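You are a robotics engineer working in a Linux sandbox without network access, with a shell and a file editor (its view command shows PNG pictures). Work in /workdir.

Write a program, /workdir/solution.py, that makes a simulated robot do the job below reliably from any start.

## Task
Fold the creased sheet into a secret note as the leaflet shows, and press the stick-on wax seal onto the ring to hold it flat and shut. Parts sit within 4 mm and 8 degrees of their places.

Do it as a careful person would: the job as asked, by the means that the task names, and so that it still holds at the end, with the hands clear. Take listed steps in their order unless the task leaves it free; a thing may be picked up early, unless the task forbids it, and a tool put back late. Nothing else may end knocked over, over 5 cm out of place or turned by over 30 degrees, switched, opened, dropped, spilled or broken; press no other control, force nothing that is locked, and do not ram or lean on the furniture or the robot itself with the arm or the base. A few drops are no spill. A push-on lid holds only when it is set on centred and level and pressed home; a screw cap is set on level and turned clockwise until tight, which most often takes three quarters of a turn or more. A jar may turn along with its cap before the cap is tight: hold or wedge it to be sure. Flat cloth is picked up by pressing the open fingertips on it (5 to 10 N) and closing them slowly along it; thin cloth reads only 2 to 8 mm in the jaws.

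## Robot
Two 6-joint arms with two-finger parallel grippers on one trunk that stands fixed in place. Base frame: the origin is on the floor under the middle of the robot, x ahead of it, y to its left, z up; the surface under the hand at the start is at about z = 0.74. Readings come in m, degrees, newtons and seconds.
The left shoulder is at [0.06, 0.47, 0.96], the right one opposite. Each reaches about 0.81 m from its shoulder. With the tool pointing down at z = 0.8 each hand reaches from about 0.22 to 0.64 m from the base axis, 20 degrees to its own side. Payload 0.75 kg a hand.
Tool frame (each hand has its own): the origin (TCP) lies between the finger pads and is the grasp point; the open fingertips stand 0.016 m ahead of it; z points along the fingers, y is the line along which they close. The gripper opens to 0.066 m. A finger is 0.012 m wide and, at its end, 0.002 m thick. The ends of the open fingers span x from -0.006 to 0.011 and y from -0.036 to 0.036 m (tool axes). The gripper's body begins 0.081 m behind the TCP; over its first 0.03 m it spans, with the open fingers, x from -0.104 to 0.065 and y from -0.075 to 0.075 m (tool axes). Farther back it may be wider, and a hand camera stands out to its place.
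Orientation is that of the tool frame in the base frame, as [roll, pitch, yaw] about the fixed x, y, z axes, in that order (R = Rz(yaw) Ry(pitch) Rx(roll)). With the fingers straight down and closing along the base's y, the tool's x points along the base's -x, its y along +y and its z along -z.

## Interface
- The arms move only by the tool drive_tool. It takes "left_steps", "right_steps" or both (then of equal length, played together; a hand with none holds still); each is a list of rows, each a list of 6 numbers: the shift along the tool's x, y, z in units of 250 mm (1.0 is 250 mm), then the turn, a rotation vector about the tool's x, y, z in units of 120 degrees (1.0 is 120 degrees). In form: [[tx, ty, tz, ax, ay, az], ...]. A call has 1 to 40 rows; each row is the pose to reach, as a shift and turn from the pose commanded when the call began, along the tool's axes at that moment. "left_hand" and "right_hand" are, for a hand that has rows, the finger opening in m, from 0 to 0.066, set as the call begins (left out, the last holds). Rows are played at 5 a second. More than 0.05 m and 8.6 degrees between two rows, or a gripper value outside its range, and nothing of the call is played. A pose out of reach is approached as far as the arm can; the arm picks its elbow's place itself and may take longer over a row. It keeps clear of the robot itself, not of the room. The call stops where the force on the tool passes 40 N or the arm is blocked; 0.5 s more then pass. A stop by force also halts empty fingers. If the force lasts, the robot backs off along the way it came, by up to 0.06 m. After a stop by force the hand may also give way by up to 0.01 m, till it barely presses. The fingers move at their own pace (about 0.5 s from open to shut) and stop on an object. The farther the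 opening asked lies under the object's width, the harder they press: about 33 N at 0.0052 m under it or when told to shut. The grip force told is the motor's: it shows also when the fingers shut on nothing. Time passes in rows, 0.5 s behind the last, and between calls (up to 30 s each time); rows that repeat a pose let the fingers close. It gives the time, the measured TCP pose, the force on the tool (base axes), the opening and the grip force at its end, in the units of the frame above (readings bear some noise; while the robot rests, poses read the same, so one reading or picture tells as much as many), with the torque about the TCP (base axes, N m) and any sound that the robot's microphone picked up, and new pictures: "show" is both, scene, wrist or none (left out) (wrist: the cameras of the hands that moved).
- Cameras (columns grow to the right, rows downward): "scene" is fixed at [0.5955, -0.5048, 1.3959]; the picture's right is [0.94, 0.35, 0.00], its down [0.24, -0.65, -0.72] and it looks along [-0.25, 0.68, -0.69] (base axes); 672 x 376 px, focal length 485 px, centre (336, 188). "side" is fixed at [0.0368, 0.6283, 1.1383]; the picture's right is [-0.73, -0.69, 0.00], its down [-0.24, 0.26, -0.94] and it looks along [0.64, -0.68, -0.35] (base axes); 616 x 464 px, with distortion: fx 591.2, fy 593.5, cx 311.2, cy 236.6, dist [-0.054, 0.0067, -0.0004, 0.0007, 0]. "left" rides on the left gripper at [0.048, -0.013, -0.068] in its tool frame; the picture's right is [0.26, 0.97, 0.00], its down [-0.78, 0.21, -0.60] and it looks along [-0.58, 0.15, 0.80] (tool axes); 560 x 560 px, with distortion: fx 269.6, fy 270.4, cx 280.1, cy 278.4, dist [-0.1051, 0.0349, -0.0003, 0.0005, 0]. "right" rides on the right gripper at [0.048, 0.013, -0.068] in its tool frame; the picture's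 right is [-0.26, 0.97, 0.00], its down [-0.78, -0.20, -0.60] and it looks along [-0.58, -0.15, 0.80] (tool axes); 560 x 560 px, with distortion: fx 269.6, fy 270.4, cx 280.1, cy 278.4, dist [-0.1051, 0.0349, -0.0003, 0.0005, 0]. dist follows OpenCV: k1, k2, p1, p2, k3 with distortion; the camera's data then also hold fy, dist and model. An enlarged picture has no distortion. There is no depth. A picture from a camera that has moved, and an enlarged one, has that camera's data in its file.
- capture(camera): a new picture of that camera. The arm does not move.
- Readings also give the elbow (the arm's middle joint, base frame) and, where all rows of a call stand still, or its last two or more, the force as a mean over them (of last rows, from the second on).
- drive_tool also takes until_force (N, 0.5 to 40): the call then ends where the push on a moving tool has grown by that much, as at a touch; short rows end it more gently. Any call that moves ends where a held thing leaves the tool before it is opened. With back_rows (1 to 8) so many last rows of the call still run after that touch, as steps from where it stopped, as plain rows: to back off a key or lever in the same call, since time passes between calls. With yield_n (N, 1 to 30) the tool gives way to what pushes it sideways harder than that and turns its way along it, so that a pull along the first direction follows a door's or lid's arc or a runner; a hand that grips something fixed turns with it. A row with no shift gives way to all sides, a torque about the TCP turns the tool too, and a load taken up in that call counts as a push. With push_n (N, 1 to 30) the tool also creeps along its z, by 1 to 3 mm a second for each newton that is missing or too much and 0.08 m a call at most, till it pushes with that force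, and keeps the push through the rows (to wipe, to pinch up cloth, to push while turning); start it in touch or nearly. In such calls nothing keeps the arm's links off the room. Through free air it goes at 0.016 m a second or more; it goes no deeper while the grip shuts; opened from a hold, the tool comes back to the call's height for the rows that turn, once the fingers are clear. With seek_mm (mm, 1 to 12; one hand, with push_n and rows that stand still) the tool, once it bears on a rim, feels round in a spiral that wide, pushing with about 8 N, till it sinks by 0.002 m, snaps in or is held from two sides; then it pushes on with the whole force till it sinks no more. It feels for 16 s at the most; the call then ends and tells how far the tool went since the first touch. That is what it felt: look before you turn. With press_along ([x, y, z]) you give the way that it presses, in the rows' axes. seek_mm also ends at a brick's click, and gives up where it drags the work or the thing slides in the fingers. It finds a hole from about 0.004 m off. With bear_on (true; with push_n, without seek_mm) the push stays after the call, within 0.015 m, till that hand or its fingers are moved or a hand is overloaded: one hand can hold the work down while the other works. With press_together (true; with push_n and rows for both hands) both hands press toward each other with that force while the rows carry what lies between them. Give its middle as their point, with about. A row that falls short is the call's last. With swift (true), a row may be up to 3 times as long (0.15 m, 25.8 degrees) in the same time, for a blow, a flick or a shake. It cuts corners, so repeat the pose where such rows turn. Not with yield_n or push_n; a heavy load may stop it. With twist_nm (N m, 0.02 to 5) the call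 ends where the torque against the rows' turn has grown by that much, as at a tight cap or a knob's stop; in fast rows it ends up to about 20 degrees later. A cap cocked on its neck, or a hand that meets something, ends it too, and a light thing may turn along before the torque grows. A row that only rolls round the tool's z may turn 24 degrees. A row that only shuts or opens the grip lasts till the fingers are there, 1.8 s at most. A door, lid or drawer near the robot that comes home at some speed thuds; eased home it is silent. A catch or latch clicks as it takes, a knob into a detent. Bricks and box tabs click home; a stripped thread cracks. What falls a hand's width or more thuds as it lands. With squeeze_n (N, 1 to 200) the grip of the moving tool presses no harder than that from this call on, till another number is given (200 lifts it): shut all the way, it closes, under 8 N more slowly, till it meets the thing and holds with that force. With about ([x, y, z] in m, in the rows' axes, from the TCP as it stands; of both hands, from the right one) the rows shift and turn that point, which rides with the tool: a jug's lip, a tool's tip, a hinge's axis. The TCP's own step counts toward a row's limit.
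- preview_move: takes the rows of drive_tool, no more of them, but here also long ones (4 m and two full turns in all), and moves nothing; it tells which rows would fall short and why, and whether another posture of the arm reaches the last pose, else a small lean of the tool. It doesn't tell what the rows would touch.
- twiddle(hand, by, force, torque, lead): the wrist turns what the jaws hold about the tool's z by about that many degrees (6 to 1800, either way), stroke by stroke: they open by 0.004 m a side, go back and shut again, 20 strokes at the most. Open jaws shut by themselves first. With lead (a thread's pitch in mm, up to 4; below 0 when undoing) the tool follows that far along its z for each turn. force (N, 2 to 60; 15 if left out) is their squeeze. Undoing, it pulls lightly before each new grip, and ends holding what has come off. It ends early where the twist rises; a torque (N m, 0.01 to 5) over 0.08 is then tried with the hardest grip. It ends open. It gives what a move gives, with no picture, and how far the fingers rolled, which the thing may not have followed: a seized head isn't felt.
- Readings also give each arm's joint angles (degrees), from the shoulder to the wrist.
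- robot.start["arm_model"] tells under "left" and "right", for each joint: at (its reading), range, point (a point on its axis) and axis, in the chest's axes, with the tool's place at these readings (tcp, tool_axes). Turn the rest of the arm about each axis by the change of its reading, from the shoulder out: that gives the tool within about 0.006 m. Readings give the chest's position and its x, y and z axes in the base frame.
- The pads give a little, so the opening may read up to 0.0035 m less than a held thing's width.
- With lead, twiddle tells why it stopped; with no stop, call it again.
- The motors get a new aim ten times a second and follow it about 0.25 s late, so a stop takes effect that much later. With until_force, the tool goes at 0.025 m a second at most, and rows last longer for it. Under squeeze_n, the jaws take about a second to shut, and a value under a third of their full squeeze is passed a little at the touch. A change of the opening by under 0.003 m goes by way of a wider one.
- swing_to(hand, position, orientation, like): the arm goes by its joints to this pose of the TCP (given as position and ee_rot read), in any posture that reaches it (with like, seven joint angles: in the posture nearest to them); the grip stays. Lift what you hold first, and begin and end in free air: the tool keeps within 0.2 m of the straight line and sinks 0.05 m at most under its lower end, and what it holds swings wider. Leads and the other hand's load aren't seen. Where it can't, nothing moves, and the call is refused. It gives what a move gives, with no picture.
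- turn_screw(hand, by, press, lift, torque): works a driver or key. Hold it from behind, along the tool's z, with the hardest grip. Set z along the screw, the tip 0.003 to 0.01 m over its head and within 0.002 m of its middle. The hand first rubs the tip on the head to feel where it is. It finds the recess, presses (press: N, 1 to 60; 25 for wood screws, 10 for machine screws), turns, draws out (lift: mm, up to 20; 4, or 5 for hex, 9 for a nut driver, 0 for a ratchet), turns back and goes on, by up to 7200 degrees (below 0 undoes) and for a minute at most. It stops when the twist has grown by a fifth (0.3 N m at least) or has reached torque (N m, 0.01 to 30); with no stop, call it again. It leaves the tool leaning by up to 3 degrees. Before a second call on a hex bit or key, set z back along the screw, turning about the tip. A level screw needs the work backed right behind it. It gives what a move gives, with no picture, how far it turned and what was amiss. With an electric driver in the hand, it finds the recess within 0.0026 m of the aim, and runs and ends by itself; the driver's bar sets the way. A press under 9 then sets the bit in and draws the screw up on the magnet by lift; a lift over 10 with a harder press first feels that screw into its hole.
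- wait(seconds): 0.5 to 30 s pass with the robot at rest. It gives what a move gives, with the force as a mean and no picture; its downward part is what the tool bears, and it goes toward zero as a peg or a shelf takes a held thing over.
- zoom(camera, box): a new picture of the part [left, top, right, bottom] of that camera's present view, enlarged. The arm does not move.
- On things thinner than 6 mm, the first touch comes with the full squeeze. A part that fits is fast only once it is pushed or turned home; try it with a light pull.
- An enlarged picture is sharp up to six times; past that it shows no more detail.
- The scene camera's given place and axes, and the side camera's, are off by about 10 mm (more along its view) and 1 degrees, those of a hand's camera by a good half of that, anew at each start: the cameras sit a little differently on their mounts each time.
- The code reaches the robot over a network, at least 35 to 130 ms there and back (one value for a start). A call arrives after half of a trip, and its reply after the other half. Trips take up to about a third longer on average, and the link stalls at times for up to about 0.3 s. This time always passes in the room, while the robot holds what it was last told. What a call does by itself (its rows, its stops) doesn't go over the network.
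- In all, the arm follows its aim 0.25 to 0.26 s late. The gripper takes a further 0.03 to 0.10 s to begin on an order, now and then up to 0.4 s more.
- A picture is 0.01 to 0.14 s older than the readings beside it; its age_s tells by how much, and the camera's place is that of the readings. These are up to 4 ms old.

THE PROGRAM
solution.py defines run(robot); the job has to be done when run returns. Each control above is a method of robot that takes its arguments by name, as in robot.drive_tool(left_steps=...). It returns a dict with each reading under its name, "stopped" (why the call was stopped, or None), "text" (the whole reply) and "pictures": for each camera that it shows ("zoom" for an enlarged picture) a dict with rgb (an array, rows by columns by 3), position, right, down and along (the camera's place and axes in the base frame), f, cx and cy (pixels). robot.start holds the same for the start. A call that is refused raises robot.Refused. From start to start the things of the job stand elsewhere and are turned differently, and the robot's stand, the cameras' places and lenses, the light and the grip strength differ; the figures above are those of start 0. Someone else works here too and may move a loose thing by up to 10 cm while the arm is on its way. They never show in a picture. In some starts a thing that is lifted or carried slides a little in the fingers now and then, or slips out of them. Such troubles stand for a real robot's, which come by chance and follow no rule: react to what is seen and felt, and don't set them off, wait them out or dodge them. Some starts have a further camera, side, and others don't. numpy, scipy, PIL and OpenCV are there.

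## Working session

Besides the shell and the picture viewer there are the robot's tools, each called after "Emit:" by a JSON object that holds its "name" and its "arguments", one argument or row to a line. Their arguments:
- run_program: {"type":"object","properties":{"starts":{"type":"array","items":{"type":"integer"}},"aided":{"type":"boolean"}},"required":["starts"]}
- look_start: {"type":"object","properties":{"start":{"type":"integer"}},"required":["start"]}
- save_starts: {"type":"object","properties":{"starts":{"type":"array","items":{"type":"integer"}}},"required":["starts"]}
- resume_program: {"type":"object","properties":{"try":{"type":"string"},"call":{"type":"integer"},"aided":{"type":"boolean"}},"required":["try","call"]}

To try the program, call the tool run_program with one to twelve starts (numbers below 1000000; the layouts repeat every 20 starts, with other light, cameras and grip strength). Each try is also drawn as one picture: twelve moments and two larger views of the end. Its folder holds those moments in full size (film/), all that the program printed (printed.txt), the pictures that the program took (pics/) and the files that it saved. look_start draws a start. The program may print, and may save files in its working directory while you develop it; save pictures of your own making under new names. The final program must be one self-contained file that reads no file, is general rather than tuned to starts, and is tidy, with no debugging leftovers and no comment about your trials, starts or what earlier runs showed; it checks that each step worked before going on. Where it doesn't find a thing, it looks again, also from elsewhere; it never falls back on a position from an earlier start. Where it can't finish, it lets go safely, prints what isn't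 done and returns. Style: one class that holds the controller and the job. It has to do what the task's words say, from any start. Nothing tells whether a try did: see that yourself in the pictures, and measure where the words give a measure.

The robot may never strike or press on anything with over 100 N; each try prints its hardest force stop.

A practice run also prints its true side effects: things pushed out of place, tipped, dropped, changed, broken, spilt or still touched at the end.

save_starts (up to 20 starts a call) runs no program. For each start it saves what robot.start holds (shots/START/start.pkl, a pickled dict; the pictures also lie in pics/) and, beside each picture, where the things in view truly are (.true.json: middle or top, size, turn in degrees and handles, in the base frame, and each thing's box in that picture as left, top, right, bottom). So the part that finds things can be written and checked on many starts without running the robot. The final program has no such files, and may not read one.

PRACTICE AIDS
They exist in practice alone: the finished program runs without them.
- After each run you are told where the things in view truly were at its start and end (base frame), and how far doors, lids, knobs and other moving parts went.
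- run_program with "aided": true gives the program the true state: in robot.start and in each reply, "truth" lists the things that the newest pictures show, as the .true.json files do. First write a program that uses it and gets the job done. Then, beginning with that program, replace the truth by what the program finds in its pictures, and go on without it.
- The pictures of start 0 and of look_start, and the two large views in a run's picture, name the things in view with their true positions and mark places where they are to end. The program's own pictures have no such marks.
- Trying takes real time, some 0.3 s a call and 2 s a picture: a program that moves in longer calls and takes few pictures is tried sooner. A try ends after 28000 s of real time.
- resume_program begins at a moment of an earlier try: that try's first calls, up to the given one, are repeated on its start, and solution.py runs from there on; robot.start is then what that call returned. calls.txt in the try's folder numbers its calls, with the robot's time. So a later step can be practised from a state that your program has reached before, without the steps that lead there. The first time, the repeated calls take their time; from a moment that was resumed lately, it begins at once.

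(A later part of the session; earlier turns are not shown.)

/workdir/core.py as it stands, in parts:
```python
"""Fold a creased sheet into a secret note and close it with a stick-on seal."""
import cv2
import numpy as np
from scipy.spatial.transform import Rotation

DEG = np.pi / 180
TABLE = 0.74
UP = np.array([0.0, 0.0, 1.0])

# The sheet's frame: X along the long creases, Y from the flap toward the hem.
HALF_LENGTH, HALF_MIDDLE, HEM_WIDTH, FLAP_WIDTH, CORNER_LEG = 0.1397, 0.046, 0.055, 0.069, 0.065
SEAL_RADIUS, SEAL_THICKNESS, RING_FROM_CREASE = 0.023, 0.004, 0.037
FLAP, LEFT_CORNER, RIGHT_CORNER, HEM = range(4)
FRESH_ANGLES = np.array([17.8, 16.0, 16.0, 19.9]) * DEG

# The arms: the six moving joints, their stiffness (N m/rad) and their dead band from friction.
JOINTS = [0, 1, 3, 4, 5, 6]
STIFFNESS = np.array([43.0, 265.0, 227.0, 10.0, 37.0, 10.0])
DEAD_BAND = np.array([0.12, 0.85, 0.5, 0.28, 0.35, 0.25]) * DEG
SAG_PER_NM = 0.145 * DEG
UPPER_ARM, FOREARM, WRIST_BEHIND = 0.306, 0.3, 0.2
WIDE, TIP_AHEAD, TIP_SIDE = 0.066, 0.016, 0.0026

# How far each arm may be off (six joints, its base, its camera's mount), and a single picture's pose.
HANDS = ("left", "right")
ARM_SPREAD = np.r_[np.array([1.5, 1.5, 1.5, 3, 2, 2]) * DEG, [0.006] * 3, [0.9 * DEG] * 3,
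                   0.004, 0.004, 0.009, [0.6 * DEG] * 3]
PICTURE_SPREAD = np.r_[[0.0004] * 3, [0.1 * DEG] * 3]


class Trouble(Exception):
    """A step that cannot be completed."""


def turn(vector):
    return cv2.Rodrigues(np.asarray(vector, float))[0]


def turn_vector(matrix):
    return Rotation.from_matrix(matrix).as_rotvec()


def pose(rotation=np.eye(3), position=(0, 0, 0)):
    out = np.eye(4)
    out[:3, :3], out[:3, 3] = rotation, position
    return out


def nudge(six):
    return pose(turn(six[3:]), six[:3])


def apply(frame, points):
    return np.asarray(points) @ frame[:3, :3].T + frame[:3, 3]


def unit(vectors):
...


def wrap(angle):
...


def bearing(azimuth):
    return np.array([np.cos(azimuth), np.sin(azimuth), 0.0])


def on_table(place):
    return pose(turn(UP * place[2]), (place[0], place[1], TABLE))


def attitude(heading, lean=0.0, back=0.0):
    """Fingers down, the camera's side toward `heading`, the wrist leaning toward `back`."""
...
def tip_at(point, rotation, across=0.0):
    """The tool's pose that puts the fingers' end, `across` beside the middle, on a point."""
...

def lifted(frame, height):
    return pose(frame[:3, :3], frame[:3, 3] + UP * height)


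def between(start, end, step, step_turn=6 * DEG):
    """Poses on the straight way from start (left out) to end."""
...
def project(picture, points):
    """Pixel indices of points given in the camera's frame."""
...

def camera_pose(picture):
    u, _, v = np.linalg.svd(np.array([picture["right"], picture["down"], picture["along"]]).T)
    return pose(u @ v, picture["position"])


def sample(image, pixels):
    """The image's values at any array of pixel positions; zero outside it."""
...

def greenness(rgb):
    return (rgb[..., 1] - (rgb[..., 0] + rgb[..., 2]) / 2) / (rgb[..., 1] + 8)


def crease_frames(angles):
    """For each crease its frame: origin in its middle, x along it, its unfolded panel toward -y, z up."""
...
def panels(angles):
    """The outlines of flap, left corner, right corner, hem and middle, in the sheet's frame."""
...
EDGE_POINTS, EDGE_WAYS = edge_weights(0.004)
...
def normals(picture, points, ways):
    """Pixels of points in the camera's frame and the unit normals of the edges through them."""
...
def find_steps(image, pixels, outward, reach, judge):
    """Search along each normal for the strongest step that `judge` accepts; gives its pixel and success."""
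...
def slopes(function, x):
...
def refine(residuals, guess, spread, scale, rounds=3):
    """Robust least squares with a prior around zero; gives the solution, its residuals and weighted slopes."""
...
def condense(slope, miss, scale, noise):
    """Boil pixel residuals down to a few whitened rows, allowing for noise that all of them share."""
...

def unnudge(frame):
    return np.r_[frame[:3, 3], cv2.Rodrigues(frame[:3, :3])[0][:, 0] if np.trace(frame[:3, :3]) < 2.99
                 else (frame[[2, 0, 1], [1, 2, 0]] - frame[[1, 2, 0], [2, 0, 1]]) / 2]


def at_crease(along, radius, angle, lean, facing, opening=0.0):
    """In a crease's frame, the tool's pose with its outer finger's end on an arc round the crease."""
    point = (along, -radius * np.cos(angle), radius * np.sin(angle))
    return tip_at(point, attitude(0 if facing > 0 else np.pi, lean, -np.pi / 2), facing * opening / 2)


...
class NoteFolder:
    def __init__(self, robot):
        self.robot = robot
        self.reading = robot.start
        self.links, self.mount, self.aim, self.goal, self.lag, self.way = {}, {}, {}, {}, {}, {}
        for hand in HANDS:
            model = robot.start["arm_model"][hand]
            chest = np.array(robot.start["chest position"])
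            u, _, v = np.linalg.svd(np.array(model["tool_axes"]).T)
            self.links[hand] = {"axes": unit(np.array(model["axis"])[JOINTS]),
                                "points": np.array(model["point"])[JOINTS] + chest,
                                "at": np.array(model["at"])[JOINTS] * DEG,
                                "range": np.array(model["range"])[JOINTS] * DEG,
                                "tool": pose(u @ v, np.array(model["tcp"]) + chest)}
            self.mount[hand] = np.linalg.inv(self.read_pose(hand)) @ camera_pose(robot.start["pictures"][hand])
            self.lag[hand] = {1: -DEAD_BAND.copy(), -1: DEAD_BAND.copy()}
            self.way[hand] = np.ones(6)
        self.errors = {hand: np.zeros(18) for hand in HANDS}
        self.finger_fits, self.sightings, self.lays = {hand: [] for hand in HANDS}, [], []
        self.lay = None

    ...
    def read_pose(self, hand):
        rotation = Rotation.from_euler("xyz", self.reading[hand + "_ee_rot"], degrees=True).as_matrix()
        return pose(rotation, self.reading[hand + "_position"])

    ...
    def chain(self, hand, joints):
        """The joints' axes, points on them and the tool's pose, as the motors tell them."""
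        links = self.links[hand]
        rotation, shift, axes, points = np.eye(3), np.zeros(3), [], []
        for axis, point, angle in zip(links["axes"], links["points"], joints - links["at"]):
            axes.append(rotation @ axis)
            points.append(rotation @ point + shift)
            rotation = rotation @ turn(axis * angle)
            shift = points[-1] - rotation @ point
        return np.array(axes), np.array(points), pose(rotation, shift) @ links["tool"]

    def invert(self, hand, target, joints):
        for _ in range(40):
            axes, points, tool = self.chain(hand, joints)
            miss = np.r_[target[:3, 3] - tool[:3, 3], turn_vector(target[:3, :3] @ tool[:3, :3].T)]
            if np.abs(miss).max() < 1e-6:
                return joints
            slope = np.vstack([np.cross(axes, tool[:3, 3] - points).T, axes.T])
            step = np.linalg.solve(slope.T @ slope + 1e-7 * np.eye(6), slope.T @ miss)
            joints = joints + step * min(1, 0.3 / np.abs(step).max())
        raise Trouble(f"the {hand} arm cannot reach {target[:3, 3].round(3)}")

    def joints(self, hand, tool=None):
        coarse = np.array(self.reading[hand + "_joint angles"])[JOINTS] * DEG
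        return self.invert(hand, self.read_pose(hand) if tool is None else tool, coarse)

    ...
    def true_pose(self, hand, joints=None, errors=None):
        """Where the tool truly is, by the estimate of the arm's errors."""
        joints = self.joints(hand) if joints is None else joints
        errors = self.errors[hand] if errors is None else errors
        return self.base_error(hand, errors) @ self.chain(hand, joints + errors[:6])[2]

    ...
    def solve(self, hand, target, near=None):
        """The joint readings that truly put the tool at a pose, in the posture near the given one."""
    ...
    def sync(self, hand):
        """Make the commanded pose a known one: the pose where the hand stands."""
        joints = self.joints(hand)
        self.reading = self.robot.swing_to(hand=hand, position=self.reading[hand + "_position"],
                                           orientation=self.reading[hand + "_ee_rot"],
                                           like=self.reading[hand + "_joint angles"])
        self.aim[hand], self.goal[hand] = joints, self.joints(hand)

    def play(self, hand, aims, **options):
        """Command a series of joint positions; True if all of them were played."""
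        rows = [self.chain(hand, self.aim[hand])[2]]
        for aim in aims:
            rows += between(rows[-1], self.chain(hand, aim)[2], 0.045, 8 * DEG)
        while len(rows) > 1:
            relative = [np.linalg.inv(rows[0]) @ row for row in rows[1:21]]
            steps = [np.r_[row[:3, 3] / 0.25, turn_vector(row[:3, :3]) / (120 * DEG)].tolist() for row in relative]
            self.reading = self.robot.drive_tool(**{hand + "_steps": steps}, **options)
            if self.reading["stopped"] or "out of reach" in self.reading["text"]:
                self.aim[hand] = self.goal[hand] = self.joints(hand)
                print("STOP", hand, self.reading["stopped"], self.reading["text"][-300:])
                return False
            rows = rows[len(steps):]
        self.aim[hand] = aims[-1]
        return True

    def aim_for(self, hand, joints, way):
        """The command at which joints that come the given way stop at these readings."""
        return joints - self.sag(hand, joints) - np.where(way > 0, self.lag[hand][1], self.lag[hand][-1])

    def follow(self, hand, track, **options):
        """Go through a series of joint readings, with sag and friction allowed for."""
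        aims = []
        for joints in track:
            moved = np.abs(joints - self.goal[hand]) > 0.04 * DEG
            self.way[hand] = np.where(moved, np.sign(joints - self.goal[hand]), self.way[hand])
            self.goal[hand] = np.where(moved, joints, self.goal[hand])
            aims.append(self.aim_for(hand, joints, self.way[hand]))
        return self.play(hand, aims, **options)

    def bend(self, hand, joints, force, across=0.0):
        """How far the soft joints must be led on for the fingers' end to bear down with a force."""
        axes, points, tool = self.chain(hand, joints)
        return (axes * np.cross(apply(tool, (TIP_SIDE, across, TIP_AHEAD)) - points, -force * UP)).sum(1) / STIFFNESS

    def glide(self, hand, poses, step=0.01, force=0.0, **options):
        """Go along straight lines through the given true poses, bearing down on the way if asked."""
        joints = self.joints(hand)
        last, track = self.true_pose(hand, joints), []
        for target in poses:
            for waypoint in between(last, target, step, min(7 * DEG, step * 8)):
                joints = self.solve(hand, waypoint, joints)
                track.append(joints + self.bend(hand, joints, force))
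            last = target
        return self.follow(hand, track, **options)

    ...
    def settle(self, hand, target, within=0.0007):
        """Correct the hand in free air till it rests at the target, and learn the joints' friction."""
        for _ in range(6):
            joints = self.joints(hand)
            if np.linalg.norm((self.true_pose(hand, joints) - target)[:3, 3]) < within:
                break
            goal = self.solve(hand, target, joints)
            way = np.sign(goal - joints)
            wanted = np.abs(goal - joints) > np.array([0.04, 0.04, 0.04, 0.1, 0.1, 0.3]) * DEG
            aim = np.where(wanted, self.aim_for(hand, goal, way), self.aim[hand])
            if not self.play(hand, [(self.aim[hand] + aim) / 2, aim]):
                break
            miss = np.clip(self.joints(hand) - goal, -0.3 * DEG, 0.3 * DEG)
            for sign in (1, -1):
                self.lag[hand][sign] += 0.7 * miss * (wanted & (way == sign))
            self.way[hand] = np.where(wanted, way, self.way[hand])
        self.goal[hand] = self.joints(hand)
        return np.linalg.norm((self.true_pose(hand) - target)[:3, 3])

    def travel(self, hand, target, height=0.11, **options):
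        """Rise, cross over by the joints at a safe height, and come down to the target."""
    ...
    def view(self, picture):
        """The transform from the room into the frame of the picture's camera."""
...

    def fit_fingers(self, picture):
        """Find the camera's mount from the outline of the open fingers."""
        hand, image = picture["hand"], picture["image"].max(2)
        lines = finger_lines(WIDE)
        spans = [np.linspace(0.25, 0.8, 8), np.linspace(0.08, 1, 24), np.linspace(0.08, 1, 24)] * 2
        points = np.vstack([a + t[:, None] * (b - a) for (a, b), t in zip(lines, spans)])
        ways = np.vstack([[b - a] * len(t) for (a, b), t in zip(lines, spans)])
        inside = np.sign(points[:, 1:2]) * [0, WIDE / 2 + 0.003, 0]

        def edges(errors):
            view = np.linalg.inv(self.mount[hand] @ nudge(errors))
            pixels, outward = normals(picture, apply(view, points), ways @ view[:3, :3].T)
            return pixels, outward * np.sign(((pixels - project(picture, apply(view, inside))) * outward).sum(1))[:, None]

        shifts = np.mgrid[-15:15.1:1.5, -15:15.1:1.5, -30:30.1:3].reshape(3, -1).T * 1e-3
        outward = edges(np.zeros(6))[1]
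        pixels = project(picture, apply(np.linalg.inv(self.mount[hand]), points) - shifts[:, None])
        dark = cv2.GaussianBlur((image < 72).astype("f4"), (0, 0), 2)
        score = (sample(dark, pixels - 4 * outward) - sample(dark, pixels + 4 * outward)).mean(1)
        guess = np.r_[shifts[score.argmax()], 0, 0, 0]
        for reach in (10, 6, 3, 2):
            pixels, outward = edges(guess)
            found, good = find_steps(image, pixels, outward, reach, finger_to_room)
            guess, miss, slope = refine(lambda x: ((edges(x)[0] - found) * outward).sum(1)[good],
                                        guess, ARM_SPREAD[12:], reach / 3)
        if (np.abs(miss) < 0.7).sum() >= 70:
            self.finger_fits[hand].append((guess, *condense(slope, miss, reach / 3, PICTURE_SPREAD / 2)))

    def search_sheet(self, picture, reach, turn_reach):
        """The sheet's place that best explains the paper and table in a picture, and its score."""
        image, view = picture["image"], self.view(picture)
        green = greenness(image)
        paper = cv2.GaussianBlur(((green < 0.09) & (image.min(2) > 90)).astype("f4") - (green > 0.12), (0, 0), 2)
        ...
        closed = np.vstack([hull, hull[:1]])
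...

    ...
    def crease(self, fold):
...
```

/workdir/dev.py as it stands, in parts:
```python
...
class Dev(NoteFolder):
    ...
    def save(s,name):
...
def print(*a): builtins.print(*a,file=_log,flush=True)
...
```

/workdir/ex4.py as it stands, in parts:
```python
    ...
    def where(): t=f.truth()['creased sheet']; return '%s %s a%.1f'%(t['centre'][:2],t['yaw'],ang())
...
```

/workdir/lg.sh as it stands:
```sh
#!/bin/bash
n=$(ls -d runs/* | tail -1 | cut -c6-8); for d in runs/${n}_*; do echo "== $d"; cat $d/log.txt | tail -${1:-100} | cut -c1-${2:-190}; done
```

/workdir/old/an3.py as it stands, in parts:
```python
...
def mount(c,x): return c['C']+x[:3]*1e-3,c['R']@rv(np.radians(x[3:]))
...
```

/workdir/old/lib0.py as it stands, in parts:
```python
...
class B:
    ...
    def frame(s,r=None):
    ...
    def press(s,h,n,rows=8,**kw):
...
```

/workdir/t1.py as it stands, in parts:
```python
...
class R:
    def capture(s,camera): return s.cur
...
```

```bash
cd /workdir && ./lg.sh 100 130
```

```text
== runs/031_start9
t114 start | 17.1 -14.8 -14.8 24.5 sheet [0.393, 0.084, 0.74] 0.0 tilt 0 | est [392.73  79.08   0.37] [17.21 16.32 15.4  24.42]
STOP right stopped in row 6 (right hand): the force on the tool passed its limit at 40 N (the readings are from after the stop) (h
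chest axes: [[1.0, 0.0, 0.0], [0.0, 1.0, 0.0], [0.0, 0.0, 1.0]]
stops so far: 1, the hardest at 40 N
stopped in row 6 (right hand): the force on the tool passed its limit at 40 N (the readings are from after the stop) (hand on the 
STOP right stopped in row 2 (right hand): the force on the tool passed its limit at 40 N (the readings are from after the stop) (h
chest axes: [[1.0, 0.0, 0.0], [0.0, 1.0, 0.0], [0.0, 0.0, 1.0]]
stops so far: 2, the hardest at 40 N
stopped in row 2 (right hand): the force on the tool passed its limit at 40 N (the readings are from after the stop) (hand on the 
hold [-41.92 -12.4   42.74] [58.18 49.84 63.51 10.53 48.37 46.61]
STOP left stopped in row 17 (left hand): the force on the tool passed its limit at 46 N (the readings are from after the stop); th
chest axes: [[1.0, 0.0, 0.0], [0.0, 1.0, 0.0], [0.0, 0.0, 1.0]]
stops so far: 3, the hardest at 46 N
stopped in row 17 (left hand): the force on the tool passed its limit at 46 N (the readings are from after the stop); the commande
hold [120.33   1.84  -0.15] [37.24 58.81 53.62  9.99 59.39  9.84]
t138 held | 17.1 -15.1 -15.4 10.0 sheet [0.384, 0.088, 0.74] 1.0 tilt 0 | est [392.73  79.08   0.37] [17.21 16.32 15.4  24.42]
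t142 turn | 17.3 -15.1 -15.4 11.8 sheet [0.377, 0.11, 0.74] 11.0 tilt 0 | est [392.73  79.08   0.37] [17.21 16.32 15.4  24.42]
[10.4, -7.7, -1.3] [1.7, 2.6, 0.6] [-103.8    -6.3     0.43]
t146 turn | 17.3 -15.2 -15.4 12.8 sheet [0.367, 0.134, 0.74] 20.0 tilt 0 | est [392.73  79.08   0.37] [17.21 16.32 15.4  24.42]
[7.8, -5.7, -2.2] [-0.3, 1.1, 0.4] [-103.8    -6.3     0.43]
want [377.64 133.99 740.  ] 30.370045202131983
  look left n 126 share 0.96 miss 0.07 strain 16.6 dtip [12.51  4.09  0.09]  [45. 27. 83. -3. 69. 48.]
t158 seen | 17.3 -15.2 -15.4 12.8 sheet [0.367, 0.134, 0.74] 21.0 tilt 0 | est [367.77 129.4   20.49] [16.13 16.32 14.23 18.67]
hold [-48.81  -2.36   0.18] [61.91 65.88 39.03 11.16 62.06 45.17]
hold [125.3    0.46   0.29] [30.29 44.56 82.92 14.86 46.45 -3.24]
t186 held | 17.3 -15.2 -15.4 12.8 sheet [0.367, 0.133, 0.74] 21.0 tilt 0 | est [367.77 129.4   20.49] [16.13 16.32 14.23 18.67]
t188 turn | 17.3 -15.2 -15.4 12.8 sheet [0.375, 0.125, 0.74] 15.0 tilt 0 | est [367.77 129.4   20.49] [16.13 16.32 14.23 18.67]
[-17.9, 15.6, 24.1] [2.7, 1.3, 6.8] [-45.93  -6.16  -0.19]
t193 turn | 17.3 -15.2 -15.4 12.8 sheet [0.382, 0.113, 0.74] 7.0 tilt 0 | est [367.77 129.4   20.49] [16.13 16.32 14.23 18.67]
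[-14.1, 17.5, 22.3] [2.5, 2.0, 7.2] [-44.73  -7.92  -0.19]
want [370.24 103.64 740.  ] -9.511895266732367
  look left n 131 share 0.96 miss 0.08 strain 3.7 dtip [-11.77  -7.85  -0.02]  [49. 31. 77. -3. 72. 48.]
t206 seen | 17.3 -15.2 -15.4 12.8 sheet [0.382, 0.112, 0.74] 7.0 tilt 0 | est [381.32 106.8    6.93] [16.08 16.32 14.45 13.98]
hold [-99.24  -5.28  -0.2 ] [64.71 55.59 60.08 10.76 50.66 47.79]
hold [120.25   0.81  -0.28] [34.24 51.44 68.87 12.66 52.24  3.76]
t232 held | 17.3 -15.2 -15.4 12.8 sheet [0.382, 0.11, 0.74] 7.0 tilt 0 | est [381.32 106.8    6.93] [16.08 16.32 14.45 13.98]
t234 turn | 17.3 -15.2 -15.4 12.8 sheet [0.381, 0.115, 0.74] 10.0 tilt 0 | est [381.32 106.8    6.93] [16.08 16.32 14.45 13.98]
[9.7, -8.0, -3.6] [0.5, 4.0, 10.8] [-99.5   -5.85   0.02]
t235 turn | 17.3 -15.2 -15.4 -0.0 sheet [0.38, 0.118, 0.74] 12.0 tilt 0 | est [381.32 106.8    6.93] [16.08 16.32 14.45 13.98]
[9.7, -4.7, -3.5] [1.0, 4.2, 10.6] [-99.5   -5.85   0.02]
want [370.19 143.34 740.  ] 26.931709747375315
  look left n 126 share 0.98 miss 0.06 strain 7.1 dtip [-1.77 37.01 -0.02]  [45. 25. 86. -3. 68. 48.]
t247 seen | 17.3 -15.2 -15.5 10.2 sheet [0.38, 0.117, 0.74] 12.0 tilt 0 | est [378.9  114.28  11.64] [16.26 16.32 14.78 10.93]
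```

```bash
cd /workdir
cat > t7.py <<'E'
from core import *
import pickle,json,glob
from PIL import Image
class R: start=pickle.load(open('shots/9/start.pkl','rb'))
f=NoteFolder(R); f.__dict__.update(pickle.load(open('runs/028_start9/end.pkl','rb')))
def load(path,hand):
    p=dict(R.start['pictures'][hand]); j=json.load(open(path+'.json')); p.update({k:np.array(j[k]) for k in('position','right','down','along')})
    p['rgb']=np.array(Image.open(path+'.png').convert('RGB')); T=camera_pose(p)@np.linalg.inv(f.mount[hand])
    e=f.errors[hand].copy(); f.errors[hand]=e*0; p['joints']=f.solve(hand,T); f.errors[hand]=e; p['hand']=hand; return p
if __name__=='__main__':
  out=[]
  for path,hand in(('runs/027_start9/pics/193_left','left'),('runs/023_start9/pics/085_right','right'),('runs/027_start9/pics/197_left','left')):
    p=load(path,hand); V=f.view(p); print(np.linalg.inv(V)[:3,3]); im=(np.clip((p['rgb']/255.)**0.5,0,1)*255).astype('u1').copy()
    for x,z,c in((0.17,0.83,(255,0,0)),(0.15,0.83,(255,255,0)),(0.13,0.83,(0,255,255)),(0.15,0.74,(0,0,255))):
        P=apply(V,[(x,y,z) for y in np.arange(-.6,.6,.01)]); P=P[(P[:,2]>0.02)&(np.hypot(P[:,0],P[:,1])<1.7*P[:,2])]
        for q in project(p,P): cv2.circle(im,tuple(q.astype(int)),1,c,-1)
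    out.append(im)
  Image.fromarray(np.hstack(out)).save('pics/m.png')
E
python3 t7.py
```

```text
[0.22432807 0.13450435 0.81396731]
[ 0.31010738 -0.24867458  0.90636177]
[0.26580052 0.04074604 0.82365829]
```

View /workdir/pics/m.png

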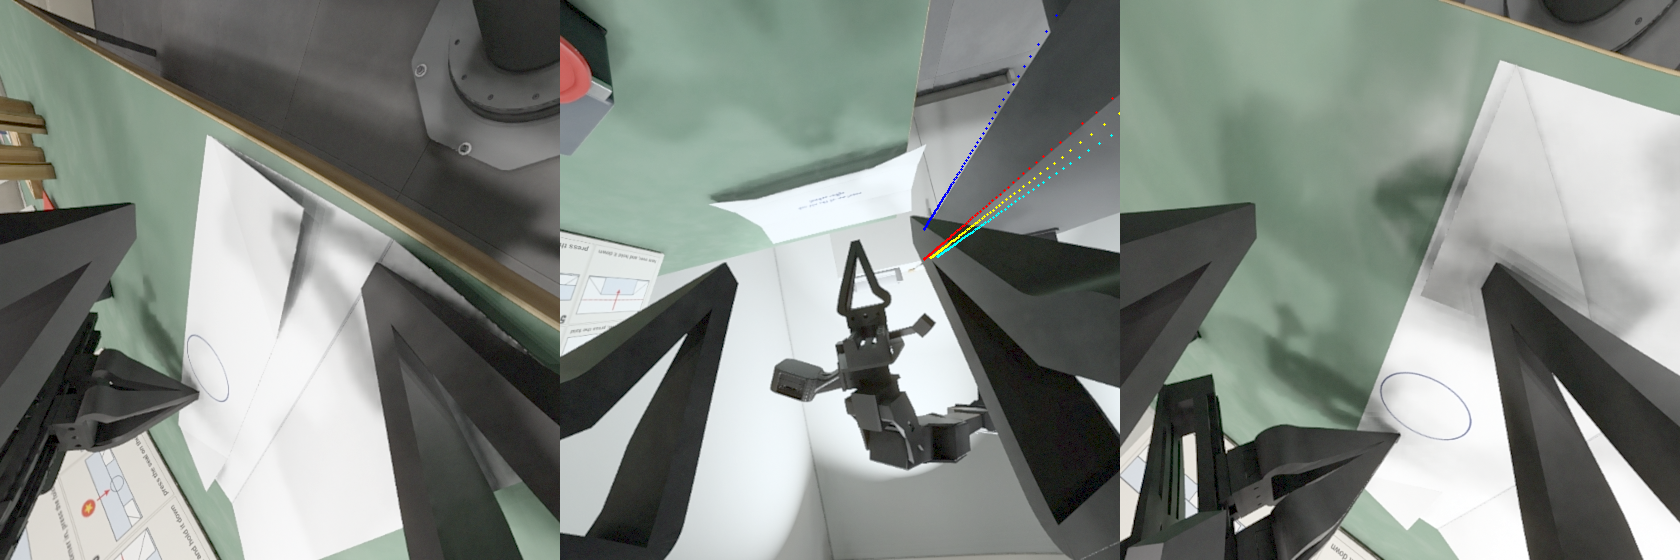

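```bash
cd /workdir && cp core.py old/core_ctx2.py && python3 - <<'E'
s=open('core.py').read()
head=s[:s.index('def at_crease')]
# ---------- constants ----------
a=head.index('# The sheet'); b=head.index('def turn(vector)')
head=head[:a]+'''# The sheet's frame: X along the long creases, Y from the flap toward the hem.
HALF_LENGTH, HALF_MIDDLE, HEM_WIDTH, FLAP_WIDTH, CORNER_LEG = 0.1397, 0.046, 0.055, 0.069, 0.065
RING, RING_RADIUS = np.array([0, -0.018, 0.0015]), 0.0245
SEAL_THICKNESS, STAR_AREA, HOLDER_TOP, HOLDER_BEHIND, HOLDER_RADIUS = 0.004, 245e-6, TABLE + 0.045, 0.032, 0.056
FRESH_ANGLES = np.array([17.8, 16.0, 16.0, 19.9]) * DEG
PRESSED_ANGLES = np.array([174.0, 162.0, 162.0, 170.0]) * DEG

# The job's steps. One hand works at each, and the other holds the sheet on one of these spots.
FLAP, LEFT_CORNER, RIGHT_CORNER, HEM, SEAL = STEPS = range(5)
STEP_NAMES = ("front flap", "left corner", "right corner", "hem", "seal")
WORKER = ("right", "left", "left", "left", "right")
HOLD_SPOTS = ([(x, 0.036) for x in (-0.115, -0.08, 0.08, 0.115)], [(0.02, -0.028), (0.045, -0.028), (0.07, -0.028)],
              [(-0.02, -0.028), (-0.055, -0.028), (-0.095, -0.033)], [(x, -0.034) for x in (-0.095, -0.05, 0.05, 0.095)],
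              [(x, 0.02) for x in (-0.115, -0.09, 0.09, 0.115)])

# The arms: the six moving joints, their stiffness (N m/rad), their dead band from friction, and their safe range.
HANDS = ("left", "right")
OTHER, SIDE = {"left": "right", "right": "left"}, {"left": 1, "right": -1}
JOINTS = [0, 1, 3, 4, 5, 6]
STIFFNESS = np.array([43.0, 265.0, 227.0, 10.0, 37.0, 10.0])
DEAD_BAND = np.array([0.12, 0.85, 0.5, 0.28, 0.35, 0.25]) * DEG
SAFE_JOINTS = np.array([(-160, -90, 30, -160, 10, -170), (160, 68, 165, 160, 122, 170)]) * DEG
SAG_PER_NM = 0.145 * DEG
UPPER_ARM, FOREARM, WRIST_BEHIND = 0.306, 0.3, 0.2
WIDE, TIP_AHEAD, TIP_SIDE = 0.066, 0.016, 0.0026
TIP_CORNERS = np.array([(TIP_SIDE + x, y, TIP_AHEAD) for x in (-0.005, 0.005) for y in (-0.0024, 0.0024)])

# How far each arm may be off (six joints, its base, its camera's mount), and a single picture's pose.
ARM_SPREAD = np.r_[np.array([1.5, 1.5, 1.5, 3, 2, 2]) * DEG, [0.006] * 3, [0.9 * DEG] * 3,
                   0.004, 0.004, 0.009, [0.6 * DEG] * 3]
PICTURE_SPREAD = np.r_[[0.0004] * 3, [0.1 * DEG] * 3]

# The room: the robot's trunk, the leaflet's backward slope, the chart of the table and the places tried for the sheet.
TRUNK_FRONT, TRUNK_TOP, LEAFLET_SLOPE = 0.17, 0.83, 0.45
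CHART = np.stack(np.meshgrid(np.arange(0.1, 0.8, 0.004), np.arange(-0.08, 0.221, 0.01), [TABLE]), -1)[:, :, 0]
STATIONS = np.mgrid[0.29:0.471:0.012, -0.03:0.196:0.016].reshape(2, -1).T
AMPLE, ENOUGH = 0.02, 0.01


'''+head[b:]
head=head.replace('''def on_table(place):
    return pose(turn(UP * place[2]), (place[0], place[1], TABLE))
''','''def azimuth(vector):
    return np.arctan2(vector[..., 1], vector[..., 0])


def on_table(places):
    """The frames of one or many places (x, y, turn) on the table."""
    x, y, spin = np.moveaxis(np.asarray(places, float), -1, 0)
    frames = np.tile(pose(position=UP * TABLE), (*x.shape, 1, 1))
    frames[..., 0, 0], frames[..., 0, 1], frames[..., 0, 3] = np.cos(spin), -np.sin(spin), x
    frames[..., 1, 0], frames[..., 1, 1], frames[..., 1, 3] = np.sin(spin), np.cos(spin), y
    return frames


def place_of(frame):
    return np.r_[frame[:2, 3], azimuth(frame[:3, 0])]


def stations(spin):
    return np.c_[STATIONS, np.full(len(STATIONS), spin)]
''')
head=head.replace('''def bearing(azimuth):
    return np.array([np.cos(azimuth), np.sin(azimuth), 0.0])''','''def bearing(angle):
    return np.stack([np.cos(angle), np.sin(angle), np.zeros(np.shape(angle))], -1)''')
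head=head.replace('''def lifted(frame, height):
    return pose(frame[:3, :3], frame[:3, 3] + UP * height)
''','''def touch(point, rotation):
    """The tool's pose that rests the lowest part of the shut fingers on a point."""
    corners = TIP_CORNERS @ rotation.T
    weight = np.exp((corners[:, 2].min() - corners[:, 2]) / 2e-4)
    return pose(rotation, point - weight @ corners / weight.sum())


def shifted(frame, shift):
    return pose(position=shift) @ frame


def lifted(frame, height):
    return shifted(frame, UP * height)
''')
head=head.replace('''def apply(frame, points):
    return np.asarray(points) @ frame[:3, :3].T + frame[:3, 3]
''','''def unnudge(frame):
    return np.r_[frame[:3, 3], cv2.Rodrigues(frame[:3, :3])[0][:, 0] if np.trace(frame[:3, :3]) < 2.99
                 else (frame[[2, 0, 1], [1, 2, 0]] - frame[[1, 2, 0], [2, 0, 1]]) / 2]


def apply(frame, points):
    return np.asarray(points) @ frame[:3, :3].T + frame[:3, 3]
''')
head=head[:head.rindex('def unnudge')]
head=head.replace('''def camera_pose(picture):''','''def ray(picture, pixel):
    """The direction, in the camera's frame, in which a pixel looks."""
    matrix = np.array([[picture["f"], 0, picture["cx"]], [0, picture["fy"], picture["cy"]], [0, 0, 1]])
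    return np.append(cv2.undistortPoints(np.reshape(pixel, (1, 1, 2)) + 0.5, matrix, np.array(picture["dist"])), 1)


def camera_pose(picture):''')
open('p1.py','w').write(head)
E
cat > p2.py <<'E'
def hand_balls(tools, opening):
    """Centres and radii of balls that cover a hand at the given poses; the first eight are the fingers."""
    fingers = [(x, side * (opening / 2 + y), z, radius) for side in (-1, 1) for x, y, z, radius in (
        (0.002, 0.003, 0.004, 0.009), (0, 0.005, -0.012, 0.014), (0, 0.007, -0.032, 0.021), (0, 0.004, -0.056, 0.027))]
    rail = [(0, y, -0.093, 0.02) for y in np.linspace(-0.06, 0.06, 7)]
    body = [(0, 0, -0.125, 0.034), (0, 0, -0.16, 0.038), (0, 0, -0.2, 0.042), (0.03, 0, -0.095, 0.016),
            (0.055, 0, -0.078, 0.015), (-0.05, 0, -0.122, 0.02), (-0.083, 0, -0.114, 0.034)]
    balls = np.array(fingers + rail + body)
    return balls[:, :3] @ np.swapaxes(tools[..., :3, :3], -1, -2) + tools[..., None, :3, 3], balls[:, 3]


def hand_gap(tools, opening, other, other_opening):
    """The distance between a hand at each of the poses and the other hand."""
    (centres, radii), (others, other_radii) = hand_balls(tools, opening), hand_balls(other, other_opening)
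    distances = cdist(centres.reshape(-1, 3), others) - other_radii
    return (distances.min(1).reshape(centres.shape[:-1]) - radii).min(-1)


def posture(shoulder, tools):
    """The arm's six joint angles for tool poses, but for their signs and zeros."""
    ahead = tools[..., :3, 2]
    reach = tools[..., :3, 3] - WRIST_BEHIND * ahead - shoulder
    stretch, across = np.linalg.norm(reach, axis=-1), unit(np.cross(UP, reach))
    rise, dip = (np.arccos(np.clip((stretch ** 2 + a * a - b * b) / (2 * stretch * a), -1, 1))
                 for a, b in ((UPPER_ARM, FOREARM), (FOREARM, UPPER_ARM)))
    forearm = np.cos(dip)[..., None] * unit(reach) + np.sin(dip)[..., None] * np.cross(across, unit(reach))
    hinge = unit(np.cross(forearm, ahead))
    return np.stack([azimuth(reach), -rise - np.arcsin(reach[..., 2] / stretch), rise + dip,
                     np.arctan2((np.cross(across, hinge) * forearm).sum(-1), (across * hinge).sum(-1)),
                     np.arccos(np.clip((forearm * ahead).sum(-1), -1, 1)),
                     np.arctan2((hinge * tools[..., :3, 0]).sum(-1), (hinge * tools[..., :3, 1]).sum(-1))], -1)


def outside(beside, above):
    """The signed distance from a block, given the distances beside and above it."""
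    return np.where((beside > 0) & (above > 0), np.hypot(beside, above), np.maximum(beside, above))


def on_arc(along, radius, angle):
    """In a crease's frame, a point on its panel's way over."""
    return np.array([along, -radius * np.cos(angle), radius * np.sin(angle)])


def hold_options(step):
    """Ways to hold the sheet down with shut fingers that lean away from the work: above the spot, and on it."""
    away = SIDE[OTHER[WORKER[step]]] * 90
    holds = [touch((*spot, 0), attitude(heading * DEG, lean * DEG, (away + swing) * DEG)) for spot in HOLD_SPOTS[step]
             for lean in (25, 38) for swing in (0, -35, 35) for heading in (180, 135, 225, away)]
    heights = [(centres[8:, 2] - radii[8:]).min() for centres, radii in (hand_balls(hold, 0) for hold in holds)]
    return np.array([(lifted(hold, 0.05), hold) for hold, height in zip(holds, heights) if height > 0.03])


def lift_options(fold, angles):
    """Ways to slide the lower of the open fingers under a panel and lead it over its crease."""
    radius = (0.044, 0.028, 0.028, 0.036)[fold]
    alongs = {FLAP: (0, -0.05, 0.05), HEM: (0, -0.05, 0.05, -0.1, 0.1)}.get(fold, (0,))
    skews = (0, -15, 15) if fold in (FLAP, HEM) else (0, -22, 22, -45, 45)
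    under, options = max(angles[fold] - 12 * DEG, 0.42 * angles[fold]), []
    for along, skew, facing, last_lean in product(alongs, skews, (1, -1), (25, 40)):
        back = (skew - 90) * DEG
        arc = [tip_at(on_arc(along, radius, angle), attitude(back + facing * np.pi / 2, lean * DEG, back), facing * WIDE / 2)
               for angle, lean in zip(np.linspace(under, 160 * DEG, 7), (45, 35 / 2 + last_lean / 2, *[last_lean] * 5))]
        start = shifted(arc[0], bearing(back) * 0.034)
        options.append([lifted(start, 0.05), start, *arc, lifted(arc[3], 0.05)])
    return crease_frames(angles)[fold] @ np.array(options)


def press_options(fold, angles):
    """Ways to push a standing panel down with shut fingers set across the crease, and the first and last spot to press."""
    radius, span = ((0.04, 0.03), (0.026, 0.01), (0.026, 0.01), (0.034, 0.025))[fold]
    alongs = {FLAP: (0, -0.05, 0.05), HEM: (0, -0.05, 0.05, -0.09, 0.09)}.get(fold, (0,))
    options = []
    for along, (lean, swing), heading in product(alongs, ((12, 0), (20, 0), (20, -50), (20, 50)), (-90, 90, -65, -115, 65, 115)):
        rotation = attitude(heading * DEG, lean * DEG, (swing - 90) * DEG)
        push = [tip_at(on_arc(along, *at), rotation) for at in np.linspace((radius, 50 * DEG), (0.018, 160 * DEG), 5)]
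        start = shifted(push[0], (0, -0.015, 0))
        spots = [touch((along + side * span, 0.0045, 0), rotation) for side in (-1, 1)]
        options.append([lifted(start, 0.05), start, *push, *spots, lifted(spots[1], 0.05)])
    return crease_frames(angles)[fold] @ np.array(options)


def pinch_options(angles):
    """Ways to pinch the edge of flap or hem: the fold, three poses of approach, and the pose that carries the sheet."""
    for fold, radius, carried, height, alongs in ((HEM, 0.037, 65 * DEG, 0.025, (0, -0.06, 0.06)),
                                                  (FLAP, 0.044, 90 * DEG, 0.004, (0, -0.04, 0.04))):
        for along, heading in product(alongs, (0, np.pi)) if angles[fold] < 100 * DEG else ():
            grasp, carry = (tip_at(on_arc(along, radius, angle), attitude(heading, np.pi / 2 - angle, -np.pi / 2))
                            for angle in (max(angles[fold], 45 * DEG), max(angles[fold], carried)))
            start = shifted(grasp, (0, -0.021 * np.clip(2.25 - angles[fold] / (20 * DEG), 0, 1), 0))
            above = shifted(start, (0, -0.02 * (angles[fold] > 30 * DEG) * np.cos(angles[fold]), 0.05))
            yield fold, crease_frames(angles)[fold] @ np.array([above, start, grasp, lifted(carry, height)])


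def seal_grasp(lean):
    """In the frame of the seal's underside, the tool's pose that holds it by its rim."""
    return tip_at((0, 0, 0.005 * np.sin(lean)), attitude(-np.pi / 2, lean, -np.pi / 2))


class NoteFolder:
    """The controller of both arms, and the job."""

    def __init__(self, robot):
        self.robot, self.reading = robot, robot.start
        self.links, self.mount, self.aim, self.goal, self.lag, self.way, self.opening = {}, {}, {}, {}, {}, {}, {}
        for hand in HANDS:
            model, chest = robot.start["arm_model"][hand], np.array(robot.start["chest position"])
            u, _, v = np.linalg.svd(np.array(model["tool_axes"]).T)
            links = self.links[hand] = {"axes": unit(np.array(model["axis"])[JOINTS]),
                                        "points": np.array(model["point"])[JOINTS] + chest,
                                        "at": np.array(model["at"])[JOINTS] * DEG,
                                        "signs": np.array([-SIDE[hand], 1, 1, -SIDE[hand], 1, -SIDE[hand]]),
                                        "tool": pose(u @ v, np.array(model["tcp"]) + chest)}
            links["zeros"] = links["at"] - links["signs"] * posture(self.shoulder(hand), links["tool"])
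            self.mount[hand] = np.linalg.inv(self.read_pose(hand)) @ camera_pose(robot.start["pictures"][hand])
            self.lag[hand], self.way[hand] = {1: -DEAD_BAND.copy(), -1: DEAD_BAND.copy()}, np.ones(6)
            self.opening[hand] = WIDE
        self.errors, self.finger_fits = {hand: np.zeros(18) for hand in HANDS}, {hand: [] for hand in HANDS}
        self.sightings, self.lays, self.lay, self.covariance = [], [], None, None
        self.free, self.far, self.near = np.zeros(CHART.shape[:2]), (0.8, 0), (0.1, 0)
        self.seal, self.holder = None, None
        self.done = 0

    # ---- kinematics ----

    def read_pose(self, hand):
        rotation = Rotation.from_euler("xyz", self.reading[hand + "_ee_rot"], degrees=True).as_matrix()
        return pose(rotation, self.reading[hand + "_position"])

    def shoulder(self, hand):
        return self.links[hand]["points"][1]

    def chain(self, hand, joints):
        """The joints' axes, points on them and the tool's pose, as the motors tell them."""
        links = self.links[hand]
        rotation, shift, axes, points = np.eye(3), np.zeros(3), [], []
        for axis, point, angle in zip(links["axes"], links["points"], joints - links["at"]):
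            axes.append(rotation @ axis)
            points.append(rotation @ point + shift)
            rotation = rotation @ turn(axis * angle)
            shift = points[-1] - rotation @ point
        return np.array(axes), np.array(points), pose(rotation, shift) @ links["tool"]

    def invert(self, hand, target, joints):
        for _ in range(40):
            axes, points, tool = self.chain(hand, joints)
            miss = np.r_[target[:3, 3] - tool[:3, 3], turn_vector(target[:3, :3] @ tool[:3, :3].T)]
            if np.abs(miss).max() < 1e-6:
                return joints
            slope = np.vstack([np.cross(axes, tool[:3, 3] - points).T, axes.T])
            step = np.linalg.solve(slope.T @ slope + 1e-7 * np.eye(6), slope.T @ miss)
            joints = joints + step * min(1, 0.3 / np.abs(step).max())
        raise RuntimeError(f"the {hand} arm cannot reach {target[:3, 3].round(3)}")

    def joints(self, hand, tool=None):
        coarse = np.array(self.reading[hand + "_joint angles"])[JOINTS] * DEG
        return self.invert(hand, self.read_pose(hand) if tool is None else tool, coarse)

    def base_error(self, hand, errors):
        centre = self.shoulder(hand)
        return pose(position=centre) @ nudge(errors[6:12]) @ pose(position=-centre)

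    def true_pose(self, hand, joints=None, errors=None):
        """Where the tool truly is, by the estimate of the arm's errors."""
        joints = self.joints(hand) if joints is None else joints
        errors = self.errors[hand] if errors is None else errors
        return self.base_error(hand, errors) @ self.chain(hand, joints + errors[:6])[2]

    def true_camera(self, hand, joints, errors):
        return self.true_pose(hand, joints, errors) @ self.mount[hand] @ nudge(errors[12:18])

    def rough_joints(self, hand, targets):
        """Nearly the joint readings that truly put the tool at one or many poses."""
        links, errors = self.links[hand], self.errors[hand]
        angles = posture(self.shoulder(hand), np.linalg.inv(self.base_error(hand, errors)) @ targets)
        return wrap(links["zeros"] + links["signs"] * angles - errors[:6])

    def solve(self, hand, target):
        """The joint readings that truly put the tool at a pose."""
        errors = self.errors[hand]
        seed = self.rough_joints(hand, target) + errors[:6]
        return self.invert(hand, np.linalg.inv(self.base_error(hand, errors)) @ target, seed) - errors[:6]

    def sag(self, hand, joints):
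        axes, points, tool = self.chain(hand, joints)
        masses = [(0.8, (points[1] + points[2]) / 2, 1), (0.7, (points[2] + points[4]) / 2, 2),
                  (0.9, apply(tool, (-0.012, 0, -0.125)), 5)]
        torque = sum(np.cross(centre - points, -9.81 * mass * UP) * (np.arange(6) <= last)[:, None]
                     for mass, centre, last in masses)
        return SAG_PER_NM * (axes * torque).sum(1)

    def bend(self, hand, joints, force):
        """How far the soft joints must be led on for the fingers' end to bear down with a force."""
        axes, points, tool = self.chain(hand, joints)
        return (axes * np.cross(apply(tool, (TIP_SIDE, 0, TIP_AHEAD)) - points, -force * UP)).sum(1) / STIFFNESS

    # ---- motion ----

    def sync(self, hand):
        """Make the commanded pose a known one: the pose where the hand stands."""
        joints = self.joints(hand)
        self.reading = self.robot.swing_to(hand=hand, position=self.reading[hand + "_position"],
                                           orientation=self.reading[hand + "_ee_rot"],
                                           like=self.reading[hand + "_joint angles"])
        self.aim[hand], self.goal[hand] = joints, self.joints(hand)

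    def play(self, hand, aims):
        """Command a series of joint positions. If the arm is stopped, its command is no longer known."""
        rows = [self.chain(hand, self.aim[hand])[2]]
        for aim in aims:
            rows += between(rows[-1], self.chain(hand, aim)[2], 0.045, 8 * DEG)
        self.aim[hand] = None
        while len(rows) > 1:
            relative = [np.linalg.inv(rows[0]) @ row for row in rows[1:21]]
            steps = [np.r_[row[:3, 3] / 0.25, turn_vector(row[:3, :3]) / (120 * DEG)].tolist() for row in relative]
            self.reading = self.robot.drive_tool(**{hand + "_steps": steps, hand + "_hand": self.opening[hand]})
            if self.reading["stopped"] or "out of reach" in self.reading["text"]:
                raise RuntimeError(f"the {hand} hand was stopped: {self.reading['stopped'] or 'out of reach'}")
            rows = rows[len(steps):]
        self.aim[hand] = aims[-1]

    def aim_for(self, hand, joints, way):
        """The command at which joints that come the given way stop at these readings."""
        return joints - self.sag(hand, joints) - np.where(way > 0, self.lag[hand][1], self.lag[hand][-1])

    def follow(self, hand, track):
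        """Go through a series of joint readings, with sag and friction allowed for."""
        aims = []
        for joints in track:
            moved = np.abs(joints - self.goal[hand]) > 0.04 * DEG
            self.way[hand] = np.where(moved, np.sign(joints - self.goal[hand]), self.way[hand])
            self.goal[hand] = np.where(moved, joints, self.goal[hand])
            aims.append(self.aim_for(hand, joints, self.way[hand]))
        self.play(hand, aims)

    def track(self, hand, poses, step):
        """The joint readings along straight lines through true poses."""
        track = [self.solve(hand, waypoint) for start, end in zip(poses, poses[1:])
                 for waypoint in between(start, end, step, min(7 * DEG, step * 8))]
        if np.abs(np.diff([self.solve(hand, poses[0]), *track], axis=0)).max() > np.pi / 2:
            raise RuntimeError(f"the {hand} wrist cannot turn that far")
        return track

    def glide(self, hand, poses, step=0.01, force=0.0):
        """Go along straight lines through the given true poses, bearing down on the way if asked."""
        track = self.track(hand, [self.true_pose(hand), *poses], step)
        self.follow(hand, [joints + self.bend(hand, joints, force) for joints in track])

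    def rise(self, hand, height=0.05):
        self.glide(hand, [lifted(self.true_pose(hand), height)], 0.012)

    def settle(self, hand, target, within=0.0012):
        """Correct the hand in free air till it rests at the target, and learn the joints' friction."""
        for _ in range(6):
            joints = self.joints(hand)
            if np.linalg.norm((self.true_pose(hand, joints) - target)[:3, 3]) < within:
                break
            goal = self.solve(hand, target)
            way = np.sign(goal - joints)
            wanted = np.abs(goal - joints) > np.array([0.04, 0.04, 0.04, 0.1, 0.1, 0.3]) * DEG
            aim = np.where(wanted, self.aim_for(hand, goal, way), self.aim[hand])
            self.play(hand, [(self.aim[hand] + aim) / 2, aim])
            miss = np.clip(self.joints(hand) - goal, -0.3 * DEG, 0.3 * DEG)
            for sign in (1, -1):
                learnt = self.lag[hand][sign] + 0.7 * miss * (wanted & (way == sign))
                self.lag[hand][sign] = np.clip(learnt, -sign * DEAD_BAND - DEG, -sign * DEAD_BAND + DEG)
            self.way[hand] = np.where(wanted, way, self.way[hand])
        self.goal[hand] = self.joints(hand)
        if np.linalg.norm((self.true_pose(hand) - target)[:3, 3]) > 0.005:
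            raise RuntimeError(f"the {hand} hand does not get to its place")

    def bear(self, hand, target, force, rows=1):
        """Come down on a place from just above it, and bear on it with a force for so many rows."""
        self.glide(hand, [lifted(target, 0.005)], 0.008)
        self.settle(hand, lifted(target, 0.004))
        joints = self.solve(hand, target)
        bent = joints + self.bend(hand, joints, force)
        self.follow(hand, [*np.linspace(self.joints(hand), joints, 3)[1:],
                           *np.linspace(joints, bent, 3 + int(force / 5))[1:], *[bent] * rows])
        if (self.true_pose(hand) - target)[2, 3] > 0.0035:
            raise RuntimeError(f"something is under the {hand} hand")

    def travel(self, hand, target, opening=WIDE):
        """Rise, cross over by the joints clear of the other hand, and come down to the target."""
        here, other = self.true_pose(hand), self.true_pose(OTHER[hand])
        routes = []
        for aside in (0, 0.04, 0.08, 0.12):
            ends = [shifted(end, (0, SIDE[hand] * aside, max(0, TABLE + 0.11 - end[2, 3]))) for end in (here, target)]
            first, last = (self.rough_joints(hand, end) for end in ends)
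            crossing = np.linspace(first, last, int(np.max(np.abs(last - first) / np.repeat([3 * DEG, 6 * DEG], 3))) + 2)
            tools = np.array([self.true_pose(hand, joints) for joints in crossing])
            gap = min(hand_gap(tools, WIDE, other, self.opening[OTHER[hand]]).min(), self.room(hand, tools, WIDE).min())
            routes.append((min(gap, AMPLE) - aside / 50, ends, crossing))
            if gap > AMPLE:
                break
        _, ends, crossing = max(routes, key=lambda route: route[0])
        self.opening[hand] = opening
        self.follow(hand, [*self.track(hand, [here, ends[0]], 0.02), *crossing[1:-1], self.solve(hand, ends[1]),
                           *self.track(hand, [ends[1], target], 0.015)])

    def grip(self, hand, opening):
        self.opening[hand] = opening
        self.play(hand, [self.aim[hand]] * 3)

    def park(self, hand):
        """Take a hand up and out of the way, letting go of what it holds."""
        if self.aim.get(hand) is None:
            up = self.read_pose(hand)[2, :3] * 0.015 / 0.25 * (self.read_pose(hand)[2, 3] < TABLE + 0.15)
            self.reading = self.robot.drive_tool(**{hand + "_steps": [[*(up * k), 0, 0, 0] for k in range(1, 6)]})
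            self.sync(hand)
        elif self.true_pose(hand)[2, 3] < TABLE + 0.06:
            self.rise(hand)
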